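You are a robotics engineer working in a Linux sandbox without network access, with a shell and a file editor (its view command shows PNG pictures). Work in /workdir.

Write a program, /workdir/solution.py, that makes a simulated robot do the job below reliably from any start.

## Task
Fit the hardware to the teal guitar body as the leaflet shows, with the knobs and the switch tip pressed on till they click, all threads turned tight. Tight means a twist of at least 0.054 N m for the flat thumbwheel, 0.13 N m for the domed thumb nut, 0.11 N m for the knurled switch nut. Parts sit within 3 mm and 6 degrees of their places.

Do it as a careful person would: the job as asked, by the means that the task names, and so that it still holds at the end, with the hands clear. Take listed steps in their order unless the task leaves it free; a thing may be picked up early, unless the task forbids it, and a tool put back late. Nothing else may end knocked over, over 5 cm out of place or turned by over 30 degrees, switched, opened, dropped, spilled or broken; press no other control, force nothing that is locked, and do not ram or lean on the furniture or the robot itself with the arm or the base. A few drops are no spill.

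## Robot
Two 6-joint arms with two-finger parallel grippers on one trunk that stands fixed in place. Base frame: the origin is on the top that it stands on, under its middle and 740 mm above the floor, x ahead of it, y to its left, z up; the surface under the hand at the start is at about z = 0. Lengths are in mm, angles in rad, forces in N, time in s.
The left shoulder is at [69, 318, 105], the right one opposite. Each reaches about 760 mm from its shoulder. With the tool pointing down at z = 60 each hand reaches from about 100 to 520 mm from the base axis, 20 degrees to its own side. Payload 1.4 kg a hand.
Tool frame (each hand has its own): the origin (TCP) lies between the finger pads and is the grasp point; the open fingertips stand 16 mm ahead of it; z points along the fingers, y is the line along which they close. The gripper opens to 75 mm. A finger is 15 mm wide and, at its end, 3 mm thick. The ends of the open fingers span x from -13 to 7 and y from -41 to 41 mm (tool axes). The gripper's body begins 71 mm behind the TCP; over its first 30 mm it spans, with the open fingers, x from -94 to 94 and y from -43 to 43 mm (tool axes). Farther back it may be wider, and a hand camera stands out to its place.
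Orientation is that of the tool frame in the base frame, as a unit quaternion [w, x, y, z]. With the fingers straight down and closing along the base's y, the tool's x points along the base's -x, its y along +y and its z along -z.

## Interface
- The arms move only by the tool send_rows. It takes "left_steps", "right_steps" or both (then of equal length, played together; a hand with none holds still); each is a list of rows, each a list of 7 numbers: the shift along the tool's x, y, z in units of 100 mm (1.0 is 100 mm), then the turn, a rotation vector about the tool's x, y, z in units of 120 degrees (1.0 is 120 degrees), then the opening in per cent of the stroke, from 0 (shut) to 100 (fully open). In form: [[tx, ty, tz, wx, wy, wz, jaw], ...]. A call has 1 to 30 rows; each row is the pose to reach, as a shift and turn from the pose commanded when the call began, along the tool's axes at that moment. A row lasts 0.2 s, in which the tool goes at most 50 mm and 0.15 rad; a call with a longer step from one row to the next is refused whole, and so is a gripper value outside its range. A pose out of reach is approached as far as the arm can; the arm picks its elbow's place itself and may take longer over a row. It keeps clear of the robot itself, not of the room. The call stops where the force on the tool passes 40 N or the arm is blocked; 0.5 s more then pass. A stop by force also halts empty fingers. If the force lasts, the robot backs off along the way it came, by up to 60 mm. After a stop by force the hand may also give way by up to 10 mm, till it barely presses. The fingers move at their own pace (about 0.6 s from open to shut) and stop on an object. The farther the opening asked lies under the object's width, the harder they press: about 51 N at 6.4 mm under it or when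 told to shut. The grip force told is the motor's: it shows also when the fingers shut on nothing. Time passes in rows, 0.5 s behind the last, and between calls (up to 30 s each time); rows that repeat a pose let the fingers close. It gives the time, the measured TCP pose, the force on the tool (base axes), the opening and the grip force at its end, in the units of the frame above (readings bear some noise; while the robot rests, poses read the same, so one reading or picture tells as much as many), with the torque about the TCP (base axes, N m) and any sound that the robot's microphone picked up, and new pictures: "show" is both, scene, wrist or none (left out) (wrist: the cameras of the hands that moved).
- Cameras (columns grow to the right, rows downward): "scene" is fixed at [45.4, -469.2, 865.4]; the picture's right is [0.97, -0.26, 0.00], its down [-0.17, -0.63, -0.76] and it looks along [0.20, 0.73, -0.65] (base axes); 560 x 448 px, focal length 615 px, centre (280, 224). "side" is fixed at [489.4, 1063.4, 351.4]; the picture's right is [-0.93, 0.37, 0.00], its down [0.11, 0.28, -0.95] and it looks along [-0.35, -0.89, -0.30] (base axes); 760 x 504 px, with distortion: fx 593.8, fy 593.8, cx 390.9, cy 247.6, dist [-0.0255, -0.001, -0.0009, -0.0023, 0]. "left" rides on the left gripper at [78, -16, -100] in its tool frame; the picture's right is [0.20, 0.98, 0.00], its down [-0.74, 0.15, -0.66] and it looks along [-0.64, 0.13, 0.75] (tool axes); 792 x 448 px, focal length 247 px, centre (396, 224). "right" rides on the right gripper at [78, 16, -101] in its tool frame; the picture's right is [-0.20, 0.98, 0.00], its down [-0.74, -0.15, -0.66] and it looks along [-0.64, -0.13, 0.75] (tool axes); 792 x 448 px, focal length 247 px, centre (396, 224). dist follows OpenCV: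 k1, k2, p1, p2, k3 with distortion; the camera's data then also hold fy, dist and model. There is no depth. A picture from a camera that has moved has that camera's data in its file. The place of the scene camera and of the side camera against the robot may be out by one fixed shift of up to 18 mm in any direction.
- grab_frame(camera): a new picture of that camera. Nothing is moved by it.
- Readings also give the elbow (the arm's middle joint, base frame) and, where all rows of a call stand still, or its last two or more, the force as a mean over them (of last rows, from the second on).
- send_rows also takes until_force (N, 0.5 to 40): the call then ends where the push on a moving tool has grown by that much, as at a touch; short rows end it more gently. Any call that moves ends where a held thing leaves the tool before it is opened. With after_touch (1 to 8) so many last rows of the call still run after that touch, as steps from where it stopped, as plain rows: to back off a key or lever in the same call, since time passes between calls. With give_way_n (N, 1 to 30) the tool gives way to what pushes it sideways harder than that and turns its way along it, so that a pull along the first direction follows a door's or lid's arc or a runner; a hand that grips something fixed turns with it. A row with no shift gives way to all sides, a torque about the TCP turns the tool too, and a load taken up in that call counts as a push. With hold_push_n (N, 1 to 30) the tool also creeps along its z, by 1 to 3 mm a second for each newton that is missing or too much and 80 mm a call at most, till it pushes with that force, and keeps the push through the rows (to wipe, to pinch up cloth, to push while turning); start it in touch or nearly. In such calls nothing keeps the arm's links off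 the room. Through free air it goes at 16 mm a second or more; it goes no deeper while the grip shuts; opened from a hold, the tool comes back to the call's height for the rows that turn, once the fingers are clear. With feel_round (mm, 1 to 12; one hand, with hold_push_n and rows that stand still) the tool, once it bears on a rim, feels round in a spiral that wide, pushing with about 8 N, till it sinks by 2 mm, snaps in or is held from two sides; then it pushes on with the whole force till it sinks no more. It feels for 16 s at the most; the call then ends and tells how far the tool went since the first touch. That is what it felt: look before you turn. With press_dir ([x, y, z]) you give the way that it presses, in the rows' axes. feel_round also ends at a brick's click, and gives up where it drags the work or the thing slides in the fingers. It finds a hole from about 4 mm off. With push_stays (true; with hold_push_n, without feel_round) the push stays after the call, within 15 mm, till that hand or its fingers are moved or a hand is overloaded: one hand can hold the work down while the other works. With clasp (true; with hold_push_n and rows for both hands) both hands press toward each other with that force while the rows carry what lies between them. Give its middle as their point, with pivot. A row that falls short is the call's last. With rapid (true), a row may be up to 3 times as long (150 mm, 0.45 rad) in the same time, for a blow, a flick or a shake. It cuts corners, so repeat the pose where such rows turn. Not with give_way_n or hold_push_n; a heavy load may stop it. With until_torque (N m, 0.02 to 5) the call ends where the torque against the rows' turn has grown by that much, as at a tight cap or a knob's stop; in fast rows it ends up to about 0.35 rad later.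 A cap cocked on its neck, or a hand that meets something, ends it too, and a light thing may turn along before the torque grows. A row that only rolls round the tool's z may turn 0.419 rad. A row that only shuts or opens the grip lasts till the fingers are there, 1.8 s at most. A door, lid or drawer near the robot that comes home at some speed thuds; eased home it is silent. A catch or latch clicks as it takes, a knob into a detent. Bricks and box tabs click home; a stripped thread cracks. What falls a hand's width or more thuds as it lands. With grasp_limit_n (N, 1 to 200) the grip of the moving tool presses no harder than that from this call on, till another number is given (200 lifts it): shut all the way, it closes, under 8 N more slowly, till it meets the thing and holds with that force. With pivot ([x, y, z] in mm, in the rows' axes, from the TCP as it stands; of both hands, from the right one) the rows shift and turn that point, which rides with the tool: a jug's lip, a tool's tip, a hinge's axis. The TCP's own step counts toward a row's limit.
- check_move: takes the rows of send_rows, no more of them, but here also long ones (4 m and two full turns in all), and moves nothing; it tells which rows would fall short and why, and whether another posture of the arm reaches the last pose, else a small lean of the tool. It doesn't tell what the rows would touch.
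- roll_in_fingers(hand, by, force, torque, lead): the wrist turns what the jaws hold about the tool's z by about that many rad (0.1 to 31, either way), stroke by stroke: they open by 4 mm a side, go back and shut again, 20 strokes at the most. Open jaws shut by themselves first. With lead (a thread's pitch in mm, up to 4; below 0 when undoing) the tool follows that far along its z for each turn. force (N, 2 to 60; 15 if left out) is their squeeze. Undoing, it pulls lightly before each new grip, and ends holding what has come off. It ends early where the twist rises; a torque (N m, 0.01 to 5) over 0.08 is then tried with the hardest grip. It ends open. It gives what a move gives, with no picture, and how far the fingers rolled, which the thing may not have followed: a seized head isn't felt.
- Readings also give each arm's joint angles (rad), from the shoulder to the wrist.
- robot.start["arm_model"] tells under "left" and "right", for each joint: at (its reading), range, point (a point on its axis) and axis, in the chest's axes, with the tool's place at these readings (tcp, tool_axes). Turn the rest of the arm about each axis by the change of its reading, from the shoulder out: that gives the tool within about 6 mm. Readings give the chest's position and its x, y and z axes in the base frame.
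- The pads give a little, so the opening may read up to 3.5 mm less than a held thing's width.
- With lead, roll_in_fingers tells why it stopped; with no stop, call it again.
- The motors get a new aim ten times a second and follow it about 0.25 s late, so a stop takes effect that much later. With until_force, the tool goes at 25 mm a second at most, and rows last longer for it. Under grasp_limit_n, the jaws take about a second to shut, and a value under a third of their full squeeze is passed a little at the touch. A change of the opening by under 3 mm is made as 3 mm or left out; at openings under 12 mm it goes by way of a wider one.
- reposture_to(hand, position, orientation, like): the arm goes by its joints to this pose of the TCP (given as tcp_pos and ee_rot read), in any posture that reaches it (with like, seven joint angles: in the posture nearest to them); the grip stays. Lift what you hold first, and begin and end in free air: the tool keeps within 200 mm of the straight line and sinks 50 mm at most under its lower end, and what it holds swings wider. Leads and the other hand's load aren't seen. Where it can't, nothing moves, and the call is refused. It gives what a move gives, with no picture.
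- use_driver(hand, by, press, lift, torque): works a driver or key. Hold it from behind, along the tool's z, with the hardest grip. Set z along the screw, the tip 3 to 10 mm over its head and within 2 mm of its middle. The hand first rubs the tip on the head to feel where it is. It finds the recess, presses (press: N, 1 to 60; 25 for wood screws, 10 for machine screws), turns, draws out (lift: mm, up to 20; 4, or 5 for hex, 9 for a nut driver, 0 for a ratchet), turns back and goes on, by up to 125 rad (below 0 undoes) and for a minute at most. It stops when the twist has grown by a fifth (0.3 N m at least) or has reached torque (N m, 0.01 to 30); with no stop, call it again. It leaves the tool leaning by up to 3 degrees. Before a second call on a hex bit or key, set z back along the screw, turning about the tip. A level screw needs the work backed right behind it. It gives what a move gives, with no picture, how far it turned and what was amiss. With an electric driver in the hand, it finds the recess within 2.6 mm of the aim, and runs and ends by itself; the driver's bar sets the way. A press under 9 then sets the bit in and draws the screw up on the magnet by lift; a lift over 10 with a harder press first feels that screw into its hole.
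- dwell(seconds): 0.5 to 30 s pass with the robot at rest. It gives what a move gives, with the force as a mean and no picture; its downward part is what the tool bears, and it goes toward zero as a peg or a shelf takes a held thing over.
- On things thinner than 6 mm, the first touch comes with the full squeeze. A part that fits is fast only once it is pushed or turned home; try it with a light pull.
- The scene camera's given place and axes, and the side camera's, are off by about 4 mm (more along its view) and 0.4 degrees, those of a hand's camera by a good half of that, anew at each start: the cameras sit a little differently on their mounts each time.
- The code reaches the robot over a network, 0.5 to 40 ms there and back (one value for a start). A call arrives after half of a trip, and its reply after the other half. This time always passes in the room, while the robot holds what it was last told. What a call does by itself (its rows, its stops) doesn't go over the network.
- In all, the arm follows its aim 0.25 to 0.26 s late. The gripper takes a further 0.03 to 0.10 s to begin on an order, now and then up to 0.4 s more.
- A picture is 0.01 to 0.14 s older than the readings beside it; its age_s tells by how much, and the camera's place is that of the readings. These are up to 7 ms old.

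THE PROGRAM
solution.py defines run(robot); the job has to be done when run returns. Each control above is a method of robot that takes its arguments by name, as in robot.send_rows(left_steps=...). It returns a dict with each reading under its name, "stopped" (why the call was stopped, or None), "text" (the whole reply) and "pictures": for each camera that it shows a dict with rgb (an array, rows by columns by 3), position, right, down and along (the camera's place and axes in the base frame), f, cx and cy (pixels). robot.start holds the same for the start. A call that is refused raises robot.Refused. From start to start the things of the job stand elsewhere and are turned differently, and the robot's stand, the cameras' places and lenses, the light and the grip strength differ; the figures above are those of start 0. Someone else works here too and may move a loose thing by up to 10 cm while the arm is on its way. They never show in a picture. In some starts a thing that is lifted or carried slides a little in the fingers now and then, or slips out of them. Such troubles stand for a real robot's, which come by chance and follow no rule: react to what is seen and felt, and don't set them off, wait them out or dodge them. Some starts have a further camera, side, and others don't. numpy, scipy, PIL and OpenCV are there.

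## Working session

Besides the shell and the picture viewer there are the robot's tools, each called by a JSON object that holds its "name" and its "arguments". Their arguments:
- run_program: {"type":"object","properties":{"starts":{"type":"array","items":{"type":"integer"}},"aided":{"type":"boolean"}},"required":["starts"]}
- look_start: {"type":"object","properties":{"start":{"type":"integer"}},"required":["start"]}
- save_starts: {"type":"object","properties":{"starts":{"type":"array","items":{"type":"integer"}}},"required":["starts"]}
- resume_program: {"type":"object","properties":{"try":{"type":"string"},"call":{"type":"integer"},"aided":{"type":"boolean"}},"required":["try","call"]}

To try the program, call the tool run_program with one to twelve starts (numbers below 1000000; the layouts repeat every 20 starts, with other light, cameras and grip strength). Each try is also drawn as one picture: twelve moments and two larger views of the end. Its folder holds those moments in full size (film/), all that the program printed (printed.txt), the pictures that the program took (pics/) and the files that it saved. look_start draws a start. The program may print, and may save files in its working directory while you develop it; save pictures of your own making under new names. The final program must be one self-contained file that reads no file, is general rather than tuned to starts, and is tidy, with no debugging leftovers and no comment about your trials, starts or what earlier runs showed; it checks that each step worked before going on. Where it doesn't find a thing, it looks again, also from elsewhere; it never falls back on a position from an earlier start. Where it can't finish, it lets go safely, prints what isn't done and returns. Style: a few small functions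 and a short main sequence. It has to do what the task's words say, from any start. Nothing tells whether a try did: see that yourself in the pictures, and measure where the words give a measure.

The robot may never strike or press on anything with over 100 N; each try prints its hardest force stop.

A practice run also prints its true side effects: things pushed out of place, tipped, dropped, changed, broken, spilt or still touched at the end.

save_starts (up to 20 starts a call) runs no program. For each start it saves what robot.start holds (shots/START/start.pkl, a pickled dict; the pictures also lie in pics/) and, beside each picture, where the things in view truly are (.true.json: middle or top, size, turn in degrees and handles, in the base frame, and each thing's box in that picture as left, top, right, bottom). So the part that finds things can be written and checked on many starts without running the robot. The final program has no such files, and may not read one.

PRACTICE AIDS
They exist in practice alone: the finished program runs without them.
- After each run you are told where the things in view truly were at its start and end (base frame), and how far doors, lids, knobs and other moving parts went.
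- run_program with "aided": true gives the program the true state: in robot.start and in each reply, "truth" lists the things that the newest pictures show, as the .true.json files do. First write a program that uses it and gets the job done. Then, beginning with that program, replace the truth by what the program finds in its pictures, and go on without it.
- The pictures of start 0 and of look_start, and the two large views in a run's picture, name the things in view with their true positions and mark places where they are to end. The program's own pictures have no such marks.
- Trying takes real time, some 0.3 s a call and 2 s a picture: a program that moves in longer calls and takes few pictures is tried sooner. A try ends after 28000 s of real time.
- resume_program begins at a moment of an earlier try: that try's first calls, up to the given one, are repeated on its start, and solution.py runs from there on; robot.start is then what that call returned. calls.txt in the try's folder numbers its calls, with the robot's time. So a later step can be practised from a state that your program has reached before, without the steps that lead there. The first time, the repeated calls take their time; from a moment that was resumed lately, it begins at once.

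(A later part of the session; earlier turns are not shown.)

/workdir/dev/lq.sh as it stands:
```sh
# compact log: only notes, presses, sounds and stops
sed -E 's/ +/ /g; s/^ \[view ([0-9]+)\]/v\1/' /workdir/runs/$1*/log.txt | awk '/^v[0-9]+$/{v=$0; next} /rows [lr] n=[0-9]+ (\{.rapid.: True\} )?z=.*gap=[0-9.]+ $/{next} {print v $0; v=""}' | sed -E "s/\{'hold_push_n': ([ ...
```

{"name": "run_program", "arguments": {"starts": [420,421,423,424,425,426,428,430,431,432,433,437]}}

```text
start 420: the program ran to its end; ended at 1442 s after 1236 calls; force stops 0; side effects: none; picture: runs/055_start420/film.png
truly, at the start (base frame, mm): open black pickup middle [230.0, 325.0, 13.0], turned -34.0 degrees; cream pickup ring middle [375.0, 330.0, 4.0], turned 0.0 degrees; covered gold pickup middle [306.0, 317.0, 13.0], turned -7.0 degrees; cream pickup ring middle [455.0, 327.0, 4.0], turned 12.0 degrees; saddle bridge middle [495.0, 496.0, 7.0], turned -2.0 degrees; tailpiece middle [549.0, 496.0, 7.0], turned 5.0 degrees; jack plate middle [441.0, 422.0, 9.0], turned -64.0 degrees; cream switch washer middle [271.0, 415.0, 2.0], turned -67.0 degrees; flat thumbwheel middle [151.0, 505.0, 3.0], turned -61.0 degrees; domed thumb nut middle [251.0, 536.0, 7.0], turned -86.0 degrees; flat thumbwheel middle [210.0, 513.0, 3.0], turned -62.0 degrees; domed thumb nut middle [176.0, 430.0, 7.0], turned -87.0 degrees; black knob middle [294.0, 551.0, 8.0], turned -86.0 degrees; black knob middle [359.0, 473.0, 8.0], turned -71.0 degrees; orange knob middle [288.0, 484.0, 8.0], turned -87.0 degrees; orange knob middle [140.0, 306.0, 8.0], turned -126.0 degrees
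truly, at the end (base frame, mm): open black pickup middle [345.0, -11.0, 42.0], turned -90.0 degrees; cream pickup ring middle [345.0, 64.0, 47.0], turned -91.0 degrees; covered gold pickup middle [345.0, 65.0, 42.0], turned -91.0 degrees; cream pickup ring middle [345.0, -11.0, 47.0], turned 90.0 degrees; saddle bridge middle [346.0, 111.0, 58.0], turned 90.0 degrees; tailpiece middle [345.0, 153.0, 50.0], turned 90.0 degrees; jack plate middle [267.0, 33.0, 40.0], turned -91.0 degrees; cream switch washer middle [417.0, -24.0, 45.0], turned 117.0 degrees; flat thumbwheel middle [308.0, 111.0, 48.0], turned 138.0 degrees; domed thumb nut middle [386.0, 153.0, 63.0], turned 175.0 degrees; flat thumbwheel middle [382.0, 111.0, 48.0], turned 143.0 degrees; domed thumb nut middle [304.0, 153.0, 63.0], turned 92.0 degrees; black knob middle [263.0, 187.0, 52.0], turned 141.0 degrees; black knob middle [229.0, 149.0, 52.0], turned -176.0 degrees; orange knob middle [265.0, 123.0, 52.0], turned 106.0 degrees; orange knob middle [235.0, 91.0, 52.0], turned 66.0 degrees

start 421: the program ran to its end; ended at 1390 s after 1223 calls; force stops 1, the hardest at 40 N; side effects: none; picture: runs/055_start421/film.png
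truly, at the start (base frame, mm): open black pickup middle [122.0, 154.0, 13.0], turned -6.0 degrees; cream pickup ring middle [328.0, 217.0, 4.0], turned 0.0 degrees; covered gold pickup middle [240.0, 247.0, 13.0], turned 18.0 degrees; cream pickup ring middle [448.0, 229.0, 4.0], turned -16.0 degrees; saddle bridge middle [413.0, 403.0, 7.0], turned 0.0 degrees; tailpiece middle [463.0, 357.0, 7.0], turned 4.0 degrees; jack plate middle [372.0, 429.0, 9.0], turned -78.0 degrees; cream switch washer middle [313.0, 318.0, 2.0], turned -82.0 degrees; flat thumbwheel middle [155.0, 419.0, 3.0], turned -91.0 degrees; domed thumb nut middle [129.0, 373.0, 7.0], turned -78.0 degrees; flat thumbwheel middle [143.0, 242.0, 3.0], turned -115.0 degrees; domed thumb nut middle [169.0, 370.0, 7.0], turned -89.0 degrees; black knob middle [278.0, 366.0, 8.0], turned -89.0 degrees; black knob middle [416.0, 329.0, 8.0], turned -91.0 degrees; orange knob middle [163.0, 310.0, 8.0], turned -84.0 degrees; orange knob middle [251.0, 318.0, 8.0], turned -100.0 degrees
truly, at the end (base frame, mm): open black pickup middle [345.0, -111.0, 42.0], turned -90.0 degrees; cream pickup ring middle [345.0, -35.0, 47.0], turned 90.0 degrees; covered gold pickup middle [345.0, -35.0, 42.0], turned 90.0 degrees; cream pickup ring middle [345.0, -110.0, 47.0], turned 90.0 degrees; saddle bridge middle [345.0, 11.0, 58.0], turned -90.0 degrees; tailpiece middle [345.0, 52.0, 50.0], turned -90.0 degrees; jack plate middle [267.0, -66.0, 40.0], turned -91.0 degrees; cream switch washer middle [417.0, -124.0, 45.0], turned -153.0 degrees; flat thumbwheel middle [308.0, 11.0, 48.0], turned -105.0 degrees; domed thumb nut middle [386.0, 53.0, 63.0], turned -80.0 degrees; flat thumbwheel middle [382.0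, 11.0, 48.0], turned 112.0 degrees; domed thumb nut middle [304.0, 53.0, 63.0], turned -179.0 degrees; black knob middle [263.0, 87.0, 52.0], turned 111.0 degrees; black knob middle [229.0, 49.0, 52.0], turned 101.0 degrees; orange knob middle [265.0, 23.0, 52.0], turned -81.0 degrees; orange knob middle [235.0, -9.0, 52.0], turned 98.0 degrees

start 423: the program ran to its end; ended at 1460 s after 1272 calls; force stops 0; side effects: none; picture: runs/055_start423/film.png
truly, at the start (base frame, mm): open black pickup middle [142.0, 220.0, 13.0], turned -34.0 degrees; cream pickup ring middle [322.0, 298.0, 4.0], turned -11.0 degrees; covered gold pickup middle [234.0, 330.0, 13.0], turned 13.0 degrees; cream pickup ring middle [439.0, 328.0, 4.0], turned 15.0 degrees; saddle bridge middle [433.0, 458.0, 7.0], turned -9.0 degrees; tailpiece middle [511.0, 465.0, 7.0], turned -11.0 degrees; jack plate middle [367.0, 492.0, 9.0], turned -95.0 degrees; cream switch washer middle [322.0, 395.0, 2.0], turned -92.0 degrees; flat thumbwheel middle [266.0, 466.0, 3.0], turned -73.0 degrees; domed thumb nut middle [160.0, 531.0, 7.0], turned -57.0 degrees; flat thumbwheel middle [122.0, 448.0, 3.0], turned -66.0 degrees; domed thumb nut middle [141.0, 359.0, 7.0], turned -73.0 degrees; black knob middle [386.0, 549.0, 8.0], turned -85.0 degrees; black knob middle [322.0, 507.0, 8.0], turned -89.0 degrees; orange knob middle [153.0, 307.0, 8.0], turned -80.0 degrees; orange knob middle [167.0, 416.0, 8.0], turned -72.0 degrees
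truly, at the end (base frame, mm): open black pickup middle [344.0, -10.0, 42.0], turned -90.0 degrees; cream pickup ring middle [345.0, 66.0, 47.0], turned -91.0 degrees; covered gold pickup middle [345.0, 65.0, 42.0], turned 90.0 degrees; cream pickup ring middle [345.0, -10.0, 47.0], turned 90.0 degrees; saddle bridge middle [346.0, 111.0, 58.0], turned -90.0 degrees; tailpiece middle [345.0, 153.0, 50.0], turned -90.0 degrees; jack plate middle [267.0, 33.0, 40.0], turned 89.0 degrees; cream switch washer middle [417.0, -25.0, 45.0], turned -60.0 degrees; flat thumbwheel middle [309.0, 111.0, 48.0], turned -36.0 degrees; domed thumb nut middle [387.0, 153.0, 63.0], turned -130.0 degrees; flat thumbwheel middle [383.0, 111.0, 48.0], turned -2.0 degrees; domed thumb nut middle [305.0, 153.0, 63.0], turned -121.0 degrees; black knob middle [264.0, 187.0, 52.0], turned -107.0 degrees; black knob middle [230.0, 149.0, 52.0], turned -112.0 degrees; orange knob middle [235.0, 91.0, 52.0], turned -60.0 degrees; orange knob middle [266.0, 123.0, 52.0], turned -72.0 degrees

start 424: the program ran to its end; ended at 1534 s after 1363 calls; force stops 0; side effects: none; picture: runs/055_start424/film.png
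truly, at the start (base frame, mm): open black pickup middle [138.0, 200.0, 13.0], turned -27.0 degrees; cream pickup ring middle [365.0, 208.0, 4.0], turned -11.0 degrees; covered gold pickup middle [286.0, 235.0, 13.0], turned 19.0 degrees; cream pickup ring middle [453.0, 217.0, 4.0], turned -12.0 degrees; saddle bridge middle [436.0, 411.0, 7.0], turned 3.0 degrees; tailpiece middle [527.0, 359.0, 7.0], turned 19.0 degrees; jack plate middle [387.0, 425.0, 9.0], turned -72.0 degrees; cream switch washer middle [364.0, 296.0, 2.0], turned -95.0 degrees; flat thumbwheel middle [278.0, 389.0, 3.0], turned -93.0 degrees; domed thumb nut middle [148.0, 370.0, 7.0], turned -81.0 degrees; flat thumbwheel middle [133.0, 323.0, 3.0], turned -66.0 degrees; domed thumb nut middle [221.0, 238.0, 7.0], turned -62.0 degrees; black knob middle [198.0, 368.0, 8.0], turned -54.0 degrees; black knob middle [393.0, 343.0, 8.0], turned -93.0 degrees; orange knob middle [211.0, 301.0, 8.0], turned -84.0 degrees; orange knob middle [254.0, 316.0, 8.0], turned -95.0 degrees
truly, at the end (base frame, mm): open black pickup middle [345.0, -111.0, 42.0], turned 90.0 degrees; cream pickup ring middle [345.0, -112.0, 47.0], turned -90.0 degrees; covered gold pickup middle [346.0, -35.0, 42.0], turned -90.0 degrees; cream pickup ring middle [346.0, -36.0, 47.0], turned 90.0 degrees; saddle bridge middle [344.0, 11.0, 58.0], turned -90.0 degrees; tailpiece middle [344.0, 53.0, 50.0], turned 90.0 degrees; jack plate middle [267.0, -67.0, 40.0], turned 89.0 degrees; cream switch washer middle [417.0, -125.0, 45.0], turned -162.0 degrees; flat thumbwheel middle [308.0, 11.0, 48.0], turned 99.0 degrees; domed thumb nut middle [386.0, 53.0, 63.0], turned 113.0 degrees; flat thumbwheel middle [382.0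, 11.0, 48.0], turned -5.0 degrees; domed thumb nut middle [304.0, 53.0, 63.0], turned -57.0 degrees; black knob middle [229.0, 49.0, 52.0], turned 105.0 degrees; black knob middle [263.0, 87.0, 52.0], turned -44.0 degrees; orange knob middle [235.0, -9.0, 52.0], turned -61.0 degrees; orange knob middle [265.0, 23.0, 52.0], turned 100.0 degrees

start 425: the program ran to its end; ended at 1378 s after 1129 calls; force stops 1, the hardest at 40 N; side effects: none; picture: runs/055_start425/film.png
truly, at the start (base frame, mm): open black pickup middle [108.0, 154.0, 13.0], turned 34.0 degrees; cream pickup ring middle [333.0, 285.0, 4.0], turned -3.0 degrees; covered gold pickup middle [187.0, 289.0, 13.0], turned 29.0 degrees; cream pickup ring middle [406.0, 265.0, 4.0], turned 7.0 degrees; saddle bridge middle [438.0, 387.0, 7.0], turned -14.0 degrees; tailpiece middle [526.0, 447.0, 7.0], turned 8.0 degrees; jack plate middle [376.0, 452.0, 9.0], turned -89.0 degrees; cream switch washer middle [282.0, 370.0, 2.0], turned -106.0 degrees; flat thumbwheel middle [144.0, 460.0, 3.0], turned -117.0 degrees; domed thumb nut middle [153.0, 393.0, 7.0], turned -58.0 degrees; flat thumbwheel middle [226.0, 421.0, 3.0], turned -77.0 degrees; domed thumb nut middle [279.0, 303.0, 7.0], turned -102.0 degrees; black knob middle [236.0, 465.0, 8.0], turned -94.0 degrees; black knob middle [294.0, 462.0, 8.0], turned -126.0 degrees; orange knob middle [229.0, 369.0, 8.0], turned -93.0 degrees; orange knob middle [269.0, 241.0, 8.0], turned -95.0 degrees
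truly, at the end (base frame, mm): open black pickup middle [344.0, -61.0, 42.0], turned -90.0 degrees; cream pickup ring middle [346.0, 15.0, 47.0], turned -90.0 degrees; covered gold pickup middle [345.0, 14.0, 42.0], turned 90.0 degrees; cream pickup ring middle [344.0, -62.0, 47.0], turned -90.0 degrees; saddle bridge middle [346.0, 60.0, 58.0], turned -90.0 degrees; tailpiece middle [346.0, 102.0, 50.0], turned -90.0 degrees; jack plate middle [267.0, -18.0, 40.0], turned 89.0 degrees; cream switch washer middle [417.0, -75.0, 45.0], turned -91.0 degrees; flat thumbwheel middle [308.0, 61.0, 48.0], turned -132.0 degrees; domed thumb nut middle [305.0, 103.0, 63.0], turned -144.0 degrees; flat thumbwheel middle [382.0, 60.0, 48.0], turned 83.0 degrees; domed thumb nut middle [387.0, 102.0, 63.0], turned -143.0 degrees; black knob middle [230.0, 99.0, 52.0], turned -118.0 degrees; black knob middle [264.0, 137.0, 52.0], turned -127.0 degrees; orange knob middle [235.0, 41.0, 52.0], turned -79.0 degrees; orange knob middle [265.0, 73.0, 52.0], turned -37.0 degrees

start 426: the program ran to its end; ended at 2268 s after 1776 calls; force stops 0; side effects: none; picture: runs/055_start426/film.png
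truly, at the start (base frame, mm): open black pickup middle [134.0, 38.0, 13.0], turned 11.0 degrees; cream pickup ring middle [382.0, 134.0, 4.0], turned -2.0 degrees; covered gold pickup middle [283.0, 89.0, 13.0], turned 14.0 degrees; cream pickup ring middle [456.0, 107.0, 4.0], turned 6.0 degrees; saddle bridge middle [423.0, 253.0, 7.0], turned 2.0 degrees; tailpiece middle [479.0, 303.0, 7.0], turned -15.0 degrees; jack plate middle [374.0, 326.0, 9.0], turned -106.0 degrees; cream switch washer middle [320.0, 164.0, 2.0], turned -96.0 degrees; flat thumbwheel middle [267.0, 346.0, 3.0], turned -105.0 degrees; domed thumb nut middle [385.0, 261.0, 7.0], turned -90.0 degrees; flat thumbwheel middle [270.0, 180.0, 3.0], turned -92.0 degrees; domed thumb nut middle [147.0, 215.0, 7.0], turned -120.0 degrees; black knob middle [245.0, 266.0, 8.0], turned -122.0 degrees; black knob middle [297.0, 296.0, 8.0], turned -70.0 degrees; orange knob middle [102.0, 135.0, 8.0], turned -68.0 degrees; orange knob middle [201.0, 192.0, 8.0], turned -74.0 degrees
truly, at the end (base frame, mm): open black pickup middle [344.0, -211.0, 42.0], turned -90.0 degrees; cream pickup ring middle [344.0, -135.0, 47.0], turned 90.0 degrees; covered gold pickup middle [344.0, -135.0, 42.0], turned -90.0 degrees; cream pickup ring middle [344.0, -211.0, 47.0], turned 90.0 degrees; saddle bridge middle [344.0, -89.0, 58.0], turned -90.0 degrees; tailpiece middle [345.0, -48.0, 50.0], turned 90.0 degrees; jack plate middle [266.0, -168.0, 40.0], turned 89.0 degrees; cream switch washer middle [417.0, -226.0, 45.0], turned -140.0 degrees; flat thumbwheel middle [382.0, -90.0, 48.0], turned 14.0 degrees; domed thumb nut middle [304.0, -47.0, 63.0], turned 136.0 degrees; flat thumbwheel middle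 [308.0, -89.0, 48.0], turned -53.0 degrees; domed thumb nut middle [386.0, -48.0, 63.0], turned -173.0 degrees; black knob middle [229.0, -51.0, 52.0], turned -60.0 degrees; black knob middle [263.0, -13.0, 52.0], turned -22.0 degrees; orange knob middle [265.0, -77.0, 52.0], turned -156.0 degrees; orange knob middle [235.0, -109.0, 52.0], turned 4.0 degrees

start 428: the program ran to its end; ended at 1326 s after 1241 calls; force stops 0; side effects: none; picture: runs/055_start428/film.png
truly, at the start (base frame, mm): open black pickup middle [143.0, 205.0, 13.0], turned -3.0 degrees; cream pickup ring middle [354.0, 305.0, 4.0], turned 15.0 degrees; covered gold pickup middle [258.0, 329.0, 13.0], turned 18.0 degrees; cream pickup ring middle [443.0, 316.0, 4.0], turned -22.0 degrees; saddle bridge middle [449.0, 461.0, 7.0], turned -30.0 degrees; tailpiece middle [525.0, 463.0, 7.0], turned 6.0 degrees; jack plate middle [375.0, 499.0, 9.0], turned -82.0 degrees; cream switch washer middle [207.0, 442.0, 2.0], turned -106.0 degrees; flat thumbwheel middle [199.0, 515.0, 3.0], turned -82.0 degrees; domed thumb nut middle [258.0, 517.0, 7.0], turned -88.0 degrees; flat thumbwheel middle [147.0, 434.0, 3.0], turned -83.0 degrees; domed thumb nut middle [270.0, 476.0, 7.0], turned -83.0 degrees; black knob middle [302.0, 520.0, 8.0], turned -82.0 degrees; black knob middle [330.0, 469.0, 8.0], turned -91.0 degrees; orange knob middle [99.0, 410.0, 8.0], turned -62.0 degrees; orange knob middle [178.0, 347.0, 8.0], turned -63.0 degrees
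truly, at the end (base frame, mm): open black pickup middle [346.0, -12.0, 42.0], turned 90.0 degrees; cream pickup ring middle [346.0, 65.0, 47.0], turned 90.0 degrees; covered gold pickup middle [345.0, 65.0, 42.0], turned 90.0 degrees; cream pickup ring middle [345.0, -11.0, 47.0], turned -90.0 degrees; saddle bridge middle [346.0, 110.0, 58.0], turned -90.0 degrees; tailpiece middle [347.0, 153.0, 50.0], turned 90.0 degrees; jack plate middle [268.0, 33.0, 40.0], turned 89.0 degrees; cream switch washer middle [417.0, -25.0, 45.0], turned -83.0 degrees; flat thumbwheel middle [383.0, 110.0, 48.0], turned -53.0 degrees; domed thumb nut middle [387.0, 152.0, 63.0], turned 179.0 degrees; flat thumbwheel middle [309.0, 111.0, 48.0], turned -88.0 degrees; domed thumb nut middle [305.0, 153.0, 63.0], turned -140.0 degrees; black knob middle [230.0, 149.0, 52.0], turned -162.0 degrees; black knob middle [264.0, 187.0, 52.0], turned -100.0 degrees; orange knob middle [266.0, 123.0, 52.0], turned -66.0 degrees; orange knob middle [236.0, 91.0, 52.0], turned -71.0 degrees

start 430: the program ran to its end; ended at 1319 s after 1197 calls; force stops 0; side effects: none; picture: runs/055_start430/film.png
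truly, at the start (base frame, mm): open black pickup middle [137.0, 215.0, 13.0], turned 4.0 degrees; cream pickup ring middle [383.0, 333.0, 4.0], turned 6.0 degrees; covered gold pickup middle [312.0, 300.0, 13.0], turned -6.0 degrees; cream pickup ring middle [469.0, 323.0, 4.0], turned -4.0 degrees; saddle bridge middle [421.0, 445.0, 7.0], turned 5.0 degrees; tailpiece middle [474.0, 486.0, 7.0], turned 15.0 degrees; jack plate middle [374.0, 470.0, 9.0], turned -89.0 degrees; cream switch washer middle [243.0, 319.0, 2.0], turned -87.0 degrees; flat thumbwheel middle [126.0, 519.0, 3.0], turned -52.0 degrees; domed thumb nut middle [170.0, 530.0, 7.0], turned -94.0 degrees; flat thumbwheel middle [127.0, 467.0, 3.0], turned -58.0 degrees; domed thumb nut middle [298.0, 371.0, 7.0], turned -106.0 degrees; black knob middle [272.0, 468.0, 8.0], turned -123.0 degrees; black knob middle [321.0, 479.0, 8.0], turned -88.0 degrees; orange knob middle [143.0, 336.0, 8.0], turned -83.0 degrees; orange knob middle [238.0, 410.0, 8.0], turned -111.0 degrees
truly, at the end (base frame, mm): open black pickup middle [345.0, -10.0, 42.0], turned 90.0 degrees; cream pickup ring middle [346.0, 65.0, 47.0], turned 90.0 degrees; covered gold pickup middle [345.0, 65.0, 42.0], turned -90.0 degrees; cream pickup ring middle [346.0, -10.0, 47.0], turned -90.0 degrees; saddle bridge middle [346.0, 111.0, 58.0], turned -90.0 degrees; tailpiece middle [346.0, 154.0, 50.0], turned -90.0 degrees; jack plate middle [268.0, 33.0, 40.0], turned 89.0 degrees; cream switch washer middle [417.0, -24.0, 45.0], turned -59.0 degrees; flat thumbwheel middle [383.0, 111.0, 48.0], turned -52.0 degrees; domed thumb nut middle [387.0, 153.0, 63.0], turned -164.0 degrees; flat thumbwheel middle [309.0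, 111.0, 48.0], turned -64.0 degrees; domed thumb nut middle [305.0, 153.0, 63.0], turned -147.0 degrees; black knob middle [230.0, 149.0, 52.0], turned -127.0 degrees; black knob middle [264.0, 187.0, 52.0], turned -109.0 degrees; orange knob middle [266.0, 123.0, 52.0], turned -164.0 degrees; orange knob middle [236.0, 91.0, 52.0], turned -89.0 degrees

start 431: the program ran to its end; ended at 1281 s after 1101 calls; force stops 0; side effects: none; picture: runs/055_start431/film.png
truly, at the start (base frame, mm): open black pickup middle [213.0, 333.0, 13.0], turned 26.0 degrees; cream pickup ring middle [377.0, 315.0, 4.0], turned -13.0 degrees; covered gold pickup middle [297.0, 314.0, 13.0], turned 6.0 degrees; cream pickup ring middle [466.0, 359.0, 4.0], turned 4.0 degrees; saddle bridge middle [479.0, 500.0, 7.0], turned -24.0 degrees; tailpiece middle [543.0, 452.0, 7.0], turned -6.0 degrees; jack plate middle [392.0, 505.0, 9.0], turned -75.0 degrees; cream switch washer middle [347.0, 434.0, 2.0], turned -85.0 degrees; flat thumbwheel middle [169.0, 519.0, 3.0], turned -117.0 degrees; domed thumb nut middle [272.0, 524.0, 7.0], turned -111.0 degrees; flat thumbwheel middle [231.0, 464.0, 3.0], turned -73.0 degrees; domed thumb nut middle [174.0, 439.0, 7.0], turned -95.0 degrees; black knob middle [272.0, 485.0, 8.0], turned -88.0 degrees; black knob middle [320.0, 504.0, 8.0], turned -113.0 degrees; orange knob middle [114.0, 403.0, 8.0], turned -106.0 degrees; orange knob middle [280.0, 434.0, 8.0], turned -102.0 degrees
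truly, at the end (base frame, mm): open black pickup middle [344.0, -12.0, 42.0], turned 90.0 degrees; cream pickup ring middle [345.0, 64.0, 47.0], turned -90.0 degrees; covered gold pickup middle [345.0, 65.0, 42.0], turned 90.0 degrees; cream pickup ring middle [344.0, -11.0, 47.0], turned -90.0 degrees; saddle bridge middle [346.0, 110.0, 58.0], turned -90.0 degrees; tailpiece middle [346.0, 152.0, 50.0], turned 90.0 degrees; jack plate middle [267.0, 33.0, 40.0], turned 89.0 degrees; cream switch washer middle [418.0, -25.0, 45.0], turned -33.0 degrees; flat thumbwheel middle [308.0, 111.0, 48.0], turned -110.0 degrees; domed thumb nut middle [386.0, 153.0, 63.0], turned 176.0 degrees; flat thumbwheel middle [382.0, 111.0, 48.0], turned -25.0 degrees; domed thumb nut middle [304.0, 153.0, 63.0], turned -168.0 degrees; black knob middle [263.0, 187.0, 52.0], turned -137.0 degrees; black knob middle [229.0, 149.0, 52.0], turned 129.0 degrees; orange knob middle [265.0, 123.0, 52.0], turned -167.0 degrees; orange knob middle [235.0, 91.0, 52.0], turned -83.0 degrees

start 432: the program ran to its end; ended at 1581 s after 1321 calls; force stops 0; side effects: none; picture: runs/055_start432/film.png
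truly, at the start (base frame, mm): open black pickup middle [150.0, 45.0, 13.0], turned -4.0 degrees; cream pickup ring middle [384.0, 128.0, 4.0], turned -7.0 degrees; covered gold pickup middle [252.0, 134.0, 13.0], turned 1.0 degrees; cream pickup ring middle [463.0, 147.0, 4.0], turned 7.0 degrees; saddle bridge middle [481.0, 265.0, 7.0], turned 27.0 degrees; tailpiece middle [548.0, 297.0, 7.0], turned -10.0 degrees; jack plate middle [384.0, 293.0, 9.0], turned -96.0 degrees; cream switch washer middle [331.0, 233.0, 2.0], turned -94.0 degrees; flat thumbwheel middle [233.0, 321.0, 3.0], turned -100.0 degrees; domed thumb nut middle [157.0, 312.0, 7.0], turned -118.0 degrees; flat thumbwheel middle [115.0, 171.0, 3.0], turned -82.0 degrees; domed thumb nut middle [176.0, 231.0, 7.0], turned -114.0 degrees; black knob middle [335.0, 341.0, 8.0], turned -76.0 degrees; black knob middle [381.0, 222.0, 8.0], turned -95.0 degrees; orange knob middle [271.0, 274.0, 8.0], turned -96.0 degrees; orange knob middle [197.0, 129.0, 8.0], turned -79.0 degrees
truly, at the end (base frame, mm): open black pickup middle [345.0, -211.0, 42.0], turned -90.0 degrees; cream pickup ring middle [345.0, -135.0, 47.0], turned -90.0 degrees; covered gold pickup middle [345.0, -135.0, 42.0], turned 89.0 degrees; cream pickup ring middle [346.0, -211.0, 47.0], turned -90.0 degrees; saddle bridge middle [344.0, -88.0, 58.0], turned 89.0 degrees; tailpiece middle [346.0, -46.0, 50.0], turned -90.0 degrees; jack plate middle [267.0, -168.0, 40.0], turned 90.0 degrees; cream switch washer middle [416.0, -225.0, 45.0], turned -28.0 degrees; flat thumbwheel middle [308.0, -89.0, 48.0], turned 143.0 degrees; domed thumb nut middle [304.0, -47.0, 63.0], turned 55.0 degrees; flat thumbwheel middle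 [382.0, -89.0, 48.0], turned 75.0 degrees; domed thumb nut middle [386.0, -47.0, 63.0], turned -125.0 degrees; black knob middle [263.0, -13.0, 52.0], turned 114.0 degrees; black knob middle [229.0, -51.0, 52.0], turned 111.0 degrees; orange knob middle [235.0, -109.0, 52.0], turned -49.0 degrees; orange knob middle [265.0, -77.0, 52.0], turned 175.0 degrees

start 433: the program ran to its end; ended at 2051 s after 3072 calls; force stops 0; side effects: none; picture: runs/055_start433/film.png
truly, at the start (base frame, mm): open black pickup middle [148.0, 227.0, 13.0], turned 12.0 degrees; cream pickup ring middle [377.0, 322.0, 4.0], turned -11.0 degrees; covered gold pickup middle [261.0, 321.0, 13.0], turned 0.0 degrees; cream pickup ring middle [474.0, 318.0, 4.0], turned -1.0 degrees; saddle bridge middle [476.0, 449.0, 7.0], turned -19.0 degrees; tailpiece middle [591.0, 473.0, 7.0], turned 10.0 degrees; jack plate middle [369.0, 520.0, 9.0], turned -85.0 degrees; cream switch washer middle [301.0, 425.0, 2.0], turned -92.0 degrees; flat thumbwheel middle [147.0, 397.0, 3.0], turned -101.0 degrees; domed thumb nut middle [261.0, 511.0, 7.0], turned -60.0 degrees; flat thumbwheel middle [178.0, 471.0, 3.0], turned -75.0 degrees; domed thumb nut middle [313.0, 367.0, 7.0], turned -75.0 degrees; black knob middle [423.0, 522.0, 8.0], turned -119.0 degrees; black knob middle [310.0, 503.0, 8.0], turned -104.0 degrees; orange knob middle [171.0, 319.0, 8.0], turned -87.0 degrees; orange knob middle [240.0, 419.0, 8.0], turned -100.0 degrees
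truly, at the end (base frame, mm): open black pickup middle [344.0, -10.0, 42.0], turned 90.0 degrees; cream pickup ring middle [345.0, 66.0, 47.0], turned -90.0 degrees; covered gold pickup middle [345.0, 66.0, 42.0], turned -90.0 degrees; cream pickup ring middle [345.0, -10.0, 47.0], turned 90.0 degrees; saddle bridge middle [345.0, 111.0, 58.0], turned -90.0 degrees; tailpiece middle [344.0, 153.0, 50.0], turned 90.0 degrees; jack plate middle [267.0, 33.0, 40.0], turned 89.0 degrees; cream switch washer middle [416.0, -25.0, 45.0], turned 77.0 degrees; flat thumbwheel middle [382.0, 111.0, 48.0], turned 72.0 degrees; domed thumb nut middle [304.0, 153.0, 63.0], turned -119.0 degrees; flat thumbwheel middle [308.0, 111.0, 48.0], turned -52.0 degrees; domed thumb nut middle [386.0, 153.0, 63.0], turned -105.0 degrees; black knob middle [263.0, 187.0, 52.0], turned -171.0 degrees; black knob middle [229.0, 149.0, 52.0], turned -123.0 degrees; orange knob middle [265.0, 123.0, 52.0], turned 82.0 degrees; orange knob middle [235.0, 91.0, 52.0], turned 87.0 degrees

start 437: the program ran to its end; ended at 1665 s after 1320 calls; force stops 0; side effects: none; picture: runs/055_start437/film.png
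truly, at the start (base frame, mm): open black pickup middle [128.0, 97.0, 13.0], turned -5.0 degrees; cream pickup ring middle [309.0, 99.0, 4.0], turned 4.0 degrees; covered gold pickup middle [230.0, 125.0, 13.0], turned -8.0 degrees; cream pickup ring middle [447.0, 155.0, 4.0], turned -16.0 degrees; saddle bridge middle [434.0, 275.0, 7.0], turned 1.0 degrees; tailpiece middle [490.0, 293.0, 7.0], turned -9.0 degrees; jack plate middle [377.0, 310.0, 9.0], turned -85.0 degrees; cream switch washer middle [348.0, 228.0, 2.0], turned -90.0 degrees; flat thumbwheel middle [244.0, 313.0, 3.0], turned -93.0 degrees; domed thumb nut middle [173.0, 260.0, 7.0], turned -83.0 degrees; flat thumbwheel middle [223.0, 271.0, 3.0], turned -107.0 degrees; domed thumb nut middle [180.0, 297.0, 7.0], turned -88.0 degrees; black knob middle [312.0, 333.0, 8.0], turned -86.0 degrees; black knob middle [329.0, 283.0, 8.0], turned -83.0 degrees; orange knob middle [140.0, 212.0, 8.0], turned -93.0 degrees; orange knob middle [201.0, 213.0, 8.0], turned -106.0 degrees
truly, at the end (base frame, mm): open black pickup middle [343.0, -212.0, 42.0], turned -90.0 degrees; cream pickup ring middle [344.0, -136.0, 47.0], turned 90.0 degrees; covered gold pickup middle [344.0, -136.0, 42.0], turned 89.0 degrees; cream pickup ring middle [343.0, -212.0, 47.0], turned 90.0 degrees; saddle bridge middle [343.0, -90.0, 58.0], turned -91.0 degrees; tailpiece middle [345.0, -49.0, 50.0], turned -90.0 degrees; jack plate middle [265.0, -167.0, 40.0], turned -91.0 degrees; cream switch washer middle [416.0, -226.0, 45.0], turned 57.0 degrees; flat thumbwheel middle [381.0, -90.0, 48.0], turned 30.0 degrees; domed thumb nut middle [385.0, -48.0, 63.0], turned -66.0 degrees; flat thumbwheel middle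 [307.0, -90.0, 48.0], turned -21.0 degrees; domed thumb nut middle [303.0, -48.0, 63.0], turned 134.0 degrees; black knob middle [263.0, -14.0, 52.0], turned 116.0 degrees; black knob middle [228.0, -51.0, 52.0], turned 114.0 degrees; orange knob middle [264.0, -78.0, 52.0], turned 85.0 degrees; orange knob middle [234.0, -109.0, 52.0], turned 93.0 degrees
```

```bash
cd /workdir/dev; cat > ov2.sh <<'E'
# overview of a batch: printed text, troubles, the final checks, clicks and tight stops
for d in ../runs/$1_start*; do n=$(basename $d); bash sm.sh $n > /tmp/sm.txt
echo "== $n: $(cat $d/printed.txt) snaps $(grep -o 'snap' /tmp/sm.txt | wc -l) tights $(grep -o 'tight@[0-9]*' /tmp/sm.txt | sed 's/tight@//' | tr '\n' ' ')"
tr '\n' ' ' < /tmp/sm.txt | grep -o '\[[0-9]* [a-z][^]]*\]' | tr '\n' ' '; echo; tail -6 /tmp/sm.txt | sed 's/^[0-9]*:[0-9]* [0-9]* //; s/sits //g' | tr '\n' '|'; echo; done
E
bash ov2.sh 055
```

```text
== 055_start420:  snaps 5 tights 1083 1085 2060 2046 2070 
[74 the gold pickup slid in the fingers] [160 the thumbwheel is no longer where it was] [541 the domed nut slid in the fingers] 
jack plate l0 0.93@-10.6 |gold pickup l0 0.88@-13.8 |black pickup l0 0.84@-14.8 |ring l0 0.94@0.8 |ring l0 0.96@-0.3 |bridge l0 0.79@12.8|
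== 055_start421:  snaps 5 tights 1093 1090 1387 2073 2076 
[362 the right hand stopped in row 1 (right hand): the force on t] 
jack plate l0 0.97@-12.0 |gold pickup l0 0.91@-15.6 |black pickup r0 0.85@-12.6 |ring l0 0.96@0.6 |ring r0 0.96@0.7 |bridge l0 0.84@8.7|
== 055_start423:  snaps 5 tights 1094 1085 2055 2078 2065 
[222 the thumbwheel is no longer where it was] [423 the left hand stopped in row 4 (left hand): the held thing l] 
jack plate l0 0.91@-12.7 |gold pickup l0 0.89@-15.8 |black pickup r0 0.83@-14.6 |ring l0 0.94@0.2 |ring r0 0.94@0.1 |bridge l0 0.82@9.9|
== 055_start424:  snaps 5 tights 1089 1093 2060 2073 2068 

jack plate r0 0.95@-10.2 |gold pickup r0 0.87@-12.8 |black pickup r0 0.85@-12.8 |ring r0 0.96@1.0 |ring r0 0.95@0.7 |bridge l0 0.85@8.3|
== 055_start425:  snaps 5 tights 1088 1088 2060 2076 2066 
[45 the jack plate is no longer where it was] [525 the right hand stopped in row 1 (right hand): the force on t] 
jack plate l0 0.96@-12.1 |gold pickup l0 0.90@-13.0 |black pickup r0 0.86@-12.5 |ring l0 0.95@-0.1 |ring r0 0.97@0.3 |bridge l0 0.82@8.1|
== 055_start426:  snaps 5 tights 1089 1088 2054 2066 2092 
[144 the washer is no longer where it was] [461 the left hand stopped in row 1 (left hand): the held thing l] [558 the left hand stopped in row 4 (left hand): the held thing l] [596 the domed nut is not ready to be taken] [709 the domed nut is no longer where it was] [713 the domed nut is no longer where it was] [717 the domed nut is no longer where it was] [741 the fingers missed the domed nut] [745 the domed nut is no longer where it was] 
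jack plate r0 0.95@-12.5 |gold pickup r0 0.92@-12.9 |black pickup r0 0.86@-12.7 |ring r0 0.96@0.9 |ring r0 0.96@0.2 |bridge r0 0.83@11.2 0.83@7.5|
== 055_start428:  snaps 5 tights 1084 1087 2070 2055 2066 
[52 the jack plate slid in the fingers] 
jack plate l0 0.93@-11.2 |gold pickup l0 0.88@-14.0 |black pickup l0 0.85@-14.2 |ring l0 0.94@0.9 |ring l0 0.96@0.1 |bridge l0 0.86@8.6|
== 055_start430:  snaps 5 tights 1090 1084 2059 2061 2043 

jack plate l0 0.92@-10.5 |gold pickup l0 0.92@-14.2 |black pickup l0 0.80@-15.0 |ring l0 0.94@-0.0 |ring l0 0.94@0.3 |bridge l0 0.85@10.5|
== 055_start431:  snaps 5 tights 1083 1087 2073 2072 2072 

jack plate l0 0.96@-11.4 |gold pickup l0 0.87@-13.6 |black pickup l0 0.88@-13.6 |ring l0 0.95@1.3 |ring l0 0.96@-0.3 |bridge l0 0.89@8.1|
== 055_start432:  snaps 5 tights 1085 1084 2055 2075 2069 
[49 the jack plate is no longer where it was] 
jack plate r0 0.95@-11.1 |gold pickup r0 0.86@-11.1 |black pickup r0 0.79@-12.3 |ring r0 0.95@1.1 |ring r0 0.96@1.3 |bridge r0 0.82@7.3|
== 055_start433:  snaps 5 tights 1083 1084 2060 2053 2080 
[256 the left hand stopped in row 2 (left hand): the held thing l] [580 the switch tip is no longer where it was] [608 the left hand stopped in row 2 (left hand): the arm was bloc] [650 the left hand stopped in row 2 (left hand): the arm was bloc] [665 the switch tip is no longer where it was] [680 the switch tip is no longer where it was] [741 the left hand stopped in row 2 (left hand): the arm was bloc] [757 the switch tip is no longer where it was] 
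jack plate l0 0.93@-11.3 |gold pickup l0 0.90@-13.0 |black pickup r0 0.77@-13.7 |ring l0 0.95@0.1 |ring r0 0.97@0.2 |bridge l0 0.83@8.6|
== 055_start437:  snaps 5 tights 1088 1088 2052 2055 2079 
[802 the orange knob is not home] 
jack plate r0 0.95@-11.5 |gold pickup r0 0.87@-11.3 |black pickup r0 0.81@-13.3 |ring r0 0.95@1.4 |ring r0 0.97@0.6 |bridge r0 0.83@11.1|
```

```bash
cd /workdir/dev; sed -n 352,380p /tmp/055_start421.txt | cut -c1-200; echo ......; sed -n 515,535p /tmp/055_start425.txt | cut -c1-200; echo ......; sed -n 575,612p /tmp/055_start433.txt | cut -c1-220; grep -n -B3 -A3 "was blocked" ../runs/055_start433/log.txt | cut -c1-260 | head -60
```

```text
 off [ 0.47 0.81 -0.08]
 #552 t=675.9 rows r n=14 twist z=62.4 Fz=0.2 gap=18.7 
 turned 222.708694967351 446.0476435093459 [-0.01, -0.17, 0.03] [ 0.75 -1.22 6.08 -8.88 -10.04 -85.81]
v131 body [347.77 -26.07 43.91 -0.03 0.34 1.61] edges 239 sup 0.86
 off [1.78 1.83 1.09]
 #557 t=685.2 rows r n=14 twist z=63.8 Fz=1.1 gap=18.2 
 turned 223.3389485419949 669.3865920513408 [-0.11, 0.14, 0.04] [ 0.56 -0.93 7.77 -9.08 -10.68 -86.05]
v132 body [347.82 -25.83 43.89 -0.07 0.24 1.69] edges 241 sup 0.87
 off [-0.03 2.79 -0.73]
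 #561 t=690.5 rows r n=1 z=64.0 Fz=0.4 gap=23.8 stopped in row 1 (right hand): the force on the tool passed its limit at 40 N 
TROUBLE the right hand stopped in row 1 (right hand): the force on the tool passed its limit at 40 N 
 arm right 0
v133 body [349.09 -25.9 44.13 -0.32 -0.04 1.54] edges 363 sup 0.79
 sits [[0.93 0.93 0.94 0.95]
 [7.35 7.72 8.06 9.34]]
v134 body [347.76 -25.6 44.04 -0.13 -0.02 1.89] edges 478 sup 0.84
 sits [[0.95 0.96 0.96 0.96]
 [7.5 7.89 8.28 9.1 ]]
v135 body [347.76 -26.28 43.08 -0.26 -0.03 1.77] edges 313 sup 0.89
 sits [[0.97 0.97 0.97 0.97]
 [7.31 7.71 8.13 9.12]]
v136 body [347.98 -25.21 43.73 -0.02 -0.11 1.85] edges 309 sup 0.85
v137 body [347.59 -25.27 43.93 -0.01 0.2 1.77] edges 258 sup 0.83
v138 body [347.67 -25.11 44.08 -0.13 0.07 1.86] edges 247 sup 0.84
 off [-0.28 -0.06 -0.36 -0.1 0.03 0.37]
v139 body [346.98 -25.27 44.14 -0.12 0.3 1.81] edges 244 sup 0.87
 off [0.17 0.4 0.3 ]
 #584 t=720.4 rows r n=14 twist z=62.7 Fz=-1.2 gap=18.7 
 turned 223.39624432150796 223.39624432150796 [-0.09, 0.16, 0.05] [ 0.92 -0.09 6.51 -8.58 -10.42 -86.09]
......
v182 body [344.24 26.61 42.7 -0.22 -0.06 1.59] edges 235 sup 0.88
 AT [0. 0.] [ 0.07 0.22 22.82]
 #783 t=940.6 rows r n=3 push5 z=79.9 Fz=4.0 gap=9.1 
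 at [ 0.4 -0.24 21.91]
 #784 t=942.3 rows r n=6 push9 z=77.9 Fz=8.0 gap=9.1 
 at 63.49711176318125 [1. 1. 8.]
 #785 t=944.0 rows r n=6 push15 z=72.8 Fz=12.6 gap=9.1 heard: snap
 at 58.354663481562106 [-0.7 0.4 12.6]
 #786 t=946.1 rows r n=8 push2 z=73.1 Fz=6.0 gap=9.1 
 #787 t=947.0 rows r n=1 z=69.9 Fz=0.0 gap=19.0 stopped in row 1 (right hand): the force on the tool passed its limit at 40 N 
TROUBLE the right hand stopped in row 1 (right hand): the force on the tool passed its limit at 40 N 
 arm right 0
v183 body [345.08 26.25 42.18 -0.35 0.1 1.12] edges 271 sup 0.82
 sits [[ 0.94 0.94 0.94 0.31 0.29 0.22]
 [16.03 16.4 16.79 22.67 23.66 28.28]]
CHECKPOINT 790 12 domed nut 
 arm left 0
v184 spot [138.29 404.29 -0.26 -0. 0.01 -0.03] score 0.84 moved [-1.54 -0.08] 0
 #802 t=963.3 rows l n=5 push3 z=17.7 Fz=4.1 gap=31.9 
v185 part [138.79 402.19 2.28 0. 0. 12.11] like 0.78
 landed True [1.83 0.62]
......
v203 part [107.59 190.43 3.65 0. -0. -35.89] like 0.91
 landed True [-1.04 1.49]
 #2265 t=1074.2 rows l n=6 push5 z=28.0 Fz=5.8 gap=8.4 
 set down [ 169.31 -2.56 10.91 0.59 -1.05 -179.97]
v209 dropped [(90, 157.0, 26.0, 2.0, 0.93), (90, 158.0, 26.0, 2.0, 0.93), (90, 159.0, 26.0, 2.0, 0.92), (90, 159.0, 26.0, 2.0, 0.92), (90, 158.0, 26.0, 2.0, 0.9), (90, 15
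TROUBLE the switch tip is no longer where it was
 arm right 0
 cpu 2.6
v210 spot [157.66 25.72 2.12 -0. 0. 15.84] score 0.94 moved [0.68 0.22] -0.2296367480315098
 #2301 t=1120.7 rows r n=5 push3 z=19.7 Fz=4.0 gap=25.1 
v211 part [157.31 26.45 1.9 0. 0. 15.86] like 0.93
 landed True [ 1.17 -0.2 ]
 #2310 t=1128.5 rows r n=6 push5 z=19.1 Fz=4.3 gap=8.6 
 set down [171.43 -20.5 1.13 0.28 -0.45 -0.21]
v212 spot [170.59 -20.44 1.93 -0. 0. -0.42] score 0.93 moved [-0.84 0.06] -0.20287535166569626
 #2328 t=1145.5 rows r n=5 push3 z=19.2 Fz=4.1 gap=24.6 
v213 part [170.93 -19.37 1.53 -0. 0. -0.51] like 0.87
 landed True [0.59 0.68]
 #2337 t=1154.0 rows r n=6 push5 z=21.6 Fz=3.8 gap=8.6 
 set down [109.54 79.81 2.62 0.11 0.15 0.08]
 #2346 t=1166.1 rows l n=7 z=59.1 Fz=6.6 gap=25.4 the left forearm leant on something, up to 22 N
v214 spot [115.56 78.89 3.32 0. -0. -0.65] score 0.94 moved [ 6.02 -0.92] -0.7245746503553221
 #2348 t=1167.6 rows l n=4 z=39.1 Fz=7.0 gap=25.4 the left forearm leant on something, up to 21 N
 #2349 t=1168.9 rows l n=4 z=24.6 Fz=7.3 gap=25.4 the left forearm leant on something, up to 21 N
 #2350 t=1169.8 rows l n=2 z=20.7 Fz=12.1 gap=25.7 the left forearm leant on something, up to 19 N
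 #2351 t=1171.4 rows l n=5 push3 z=23.3 Fz=3.9 gap=25.4 the left forearm leant on something, up to 15 N
v215 part [112.73 77.81 7.87 0. 0. -1.47] like 0.87
 landed True [4.95 7.24]
 #2353 t=1172.2 rows l n=1 z=35.8 Fz=1.6 gap=25.4 the left forearm leant on something, up to 29 N
 #2354 t=1173.2 rows l n=3 z=35.6 Fz=0.4 gap=25.4 left hand out of reach, approached as far as the arm can: row 2 (row 2: the arm would meet the robot's body; short by 5.
 #2355 t=1173.9 rows l n=1 z=35.6 Fz=0.8 gap=25.4 the left forearm leant on something, up to 31 N | hardest press of base, trunk or arm so far: 33 N
 #2356 t=1174.6 rows l n=1 z=35.6 Fz=0.4 gap=25.4 left hand out of reach, approached as far as the arm can: row 1 (row 1: the arm would meet the robot's body; short by 14
 #2357 t=1175.6 rows l n=2 z=51.7 Fz=0.4 gap=25.4 the left forearm leant on something, up to 34 N | hardest press of base, trunk or arm so far: 33 N | stopped in row 2 (l
TROUBLE the left hand stopped in row 2 (left hand): the arm was blocked (forearm on the robot's body); 
 arm right 0
 #2358 t=1177.2 rows l n=2 z=119.3 Fz=-0.8 gap=25.4 hardest press of base, trunk or arm so far: 33 N
 #2359 t=1178.3 rows l n=1 z=121.1 Fz=-0.4 gap=75.1 hardest press of base, trunk or arm so far: 33 N
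 #2360 t=1181.9 rows l n=15 z=134.7 Fz=-2.5 gap=75.1 hardest press of base, trunk or arm so far: 33 N
1394-  #2354 t=1173.2 rows l n=3  z=35.6 Fz=0.4 gap=25.4 left hand out of reach, approached as far as the arm can: row 2 (row 2: the arm would meet the robot's body; short by 5.0 mm and 0.035 rad) | the left forearm leant on something, up to 33 N | hardest pre
1395-  #2355 t=1173.9 rows l n=1  z=35.6 Fz=0.8 gap=25.4 the left forearm leant on something, up to 31 N | hardest press of base, trunk or arm so far: 33 N
1396-  #2356 t=1174.6 rows l n=1  z=35.6 Fz=0.4 gap=25.4 left hand out of reach, approached as far as the arm can: row 1 (row 1: the arm would meet the robot's body; short by 14.0 mm and 0.0 rad) | the left forearm leant on something, up to 31 N | hardest pres
1397:  #2357 t=1175.6 rows l n=2  z=51.7 Fz=0.4 gap=25.4 the left forearm leant on something, up to 34 N | hardest press of base, trunk or arm so far: 33 N | stopped in row 2 (left hand): the arm was blocked (forearm on the robot's body)
1398:TROUBLE the left hand stopped in row 2 (left hand): the arm was blocked (forearm on the robot's body); the commanded pose is now the measured one
1399-    arm right 0
1400-  #2358 t=1177.2 rows l n=2  z=119.3 Fz=-0.8 gap=25.4 hardest press of base, trunk or arm so far: 33 N
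1401-  #2359 t=1178.3 rows l n=1  z=121.1 Fz=-0.4 gap=75.1 hardest press of base, trunk or arm so far: 33 N
--
1457-    part [119.07  91.85   3.24   0.     0.    -2.06] like 0.38
1458-  #2411 t=1239.3 rows l n=1  z=26.1 Fz=6.6 gap=24.8 the left forearm leant on something, up to 22 N | hardest press of base, trunk or arm so far: 33 N
1459-  #2412 t=1240.0 rows l n=1  z=37.5 Fz=5.7 gap=24.8 the left forearm leant on something, up to 33 N | hardest press of base, trunk or arm so far: 33 N
1460:  #2413 t=1241.2 rows l n=2  z=73.6 Fz=-0.5 gap=24.8 left hand out of reach, approached as far as the arm can: row 2 (row 2: joint 4 at its end (1 is at the shoulder); short by 14.0 mm and 0.0 rad) | the left forearm leant on something, up to 36 N | harde
1461:TROUBLE the left hand stopped in row 2 (left hand): the arm was blocked (forearm on the robot's body); the commanded pose is now the measured one
1462-    arm right 0
1463-  #2414 t=1243.0 rows l n=3  z=118.1 Fz=0.3 gap=24.8 hardest press of base, trunk or arm so far: 36 N
1464-  #2415 t=1243.7 rows l n=1  z=118.1 Fz=-0.4 gap=24.8 hardest press of base, trunk or arm so far: 36 N
--
1582-    part [92.06 87.56 11.59 -0.    0.   -5.93] like 0.24
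1583-  #2510 t=1369.4 rows l n=1  z=25.6 Fz=5.3 gap=24.6 the left forearm leant on something, up to 22 N | hardest press of base, trunk or arm so far: 36 N
1584-  #2511 t=1370.2 rows l n=1  z=34.1 Fz=-2.5 gap=24.6 the left forearm leant on something, up to 22 N | hardest press of base, trunk or arm so far: 36 N
1585:  #2512 t=1371.3 rows l n=2  z=85.0 Fz=1.1 gap=24.6 the left forearm leant on something, up to 18 N | hardest press of base, trunk or arm so far: 36 N | stopped in row 2 (left hand): the arm was blocked
1586:TROUBLE the left hand stopped in row 2 (left hand): the arm was blocked; the commanded pose is now the measured one
1587-    arm right 0
1588-  cpu 0.7
1589-  #2513 t=1372.8 rows l n=1  z=117.4 Fz=-1.2 gap=24.6 hardest press of base, trunk or arm so far: 36 N
```

```bash
cd /workdir/runs; for d in 04[89]_* 05*; do n=$(grep -c "leant on" $d/log.txt 2>/dev/null); h=$(grep -o "hardest press of base, trunk or arm so far: [0-9]* N" $d/log.txt 2>/dev/null | tail -1); [ "$n" != 0 ] && echo "$d $n $h"; done; echo; cat 05*/log.txt 04[89]*/log.txt | grep "^  #" | sed 's/^.*gap=[-0-9.]* //' | tr '|' '\n' | sed 's/[-0-9.]\+/N/g; s/^ *//; s/ *$//; s/left/S/g; s/right/S/g' | cut -c1-110 | sort | uniq -c | sort -rn | head -50
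```

```text
055_start433 30 hardest press of base, trunk or arm so far: 36 N

  53797 
    605 stopped in row N (S hand): the torque grew by the amount asked
    478 hardest press of base, trunk or arm so far: N N
    288 heard: snap
     30 the S forearm leant on something, up to N N
     15 stopped in row N (S hand): the held thing S the tool
     11 S hand out of reach, approached as far as the arm can: row N (row N: the arm can't take that pose from this po
      4 stopped in row N (S hand): the force on the tool passed its limit at N N (the readings are from after the stop
      4 heard: thud
      4 S hand out of reach, approached as far as the arm can: row N (row N: the arm would meet the robot's body; shor
      2 stopped in row N (S hand): the arm was blocked (forearm on the robot's body)
      2 S hand out of reach, approached as far as the arm can: row N (row N: joint N at its end (N is at the shoulder)
      1 stopped in row N (S hand): the arm was blocked
      1 heard: pop
```

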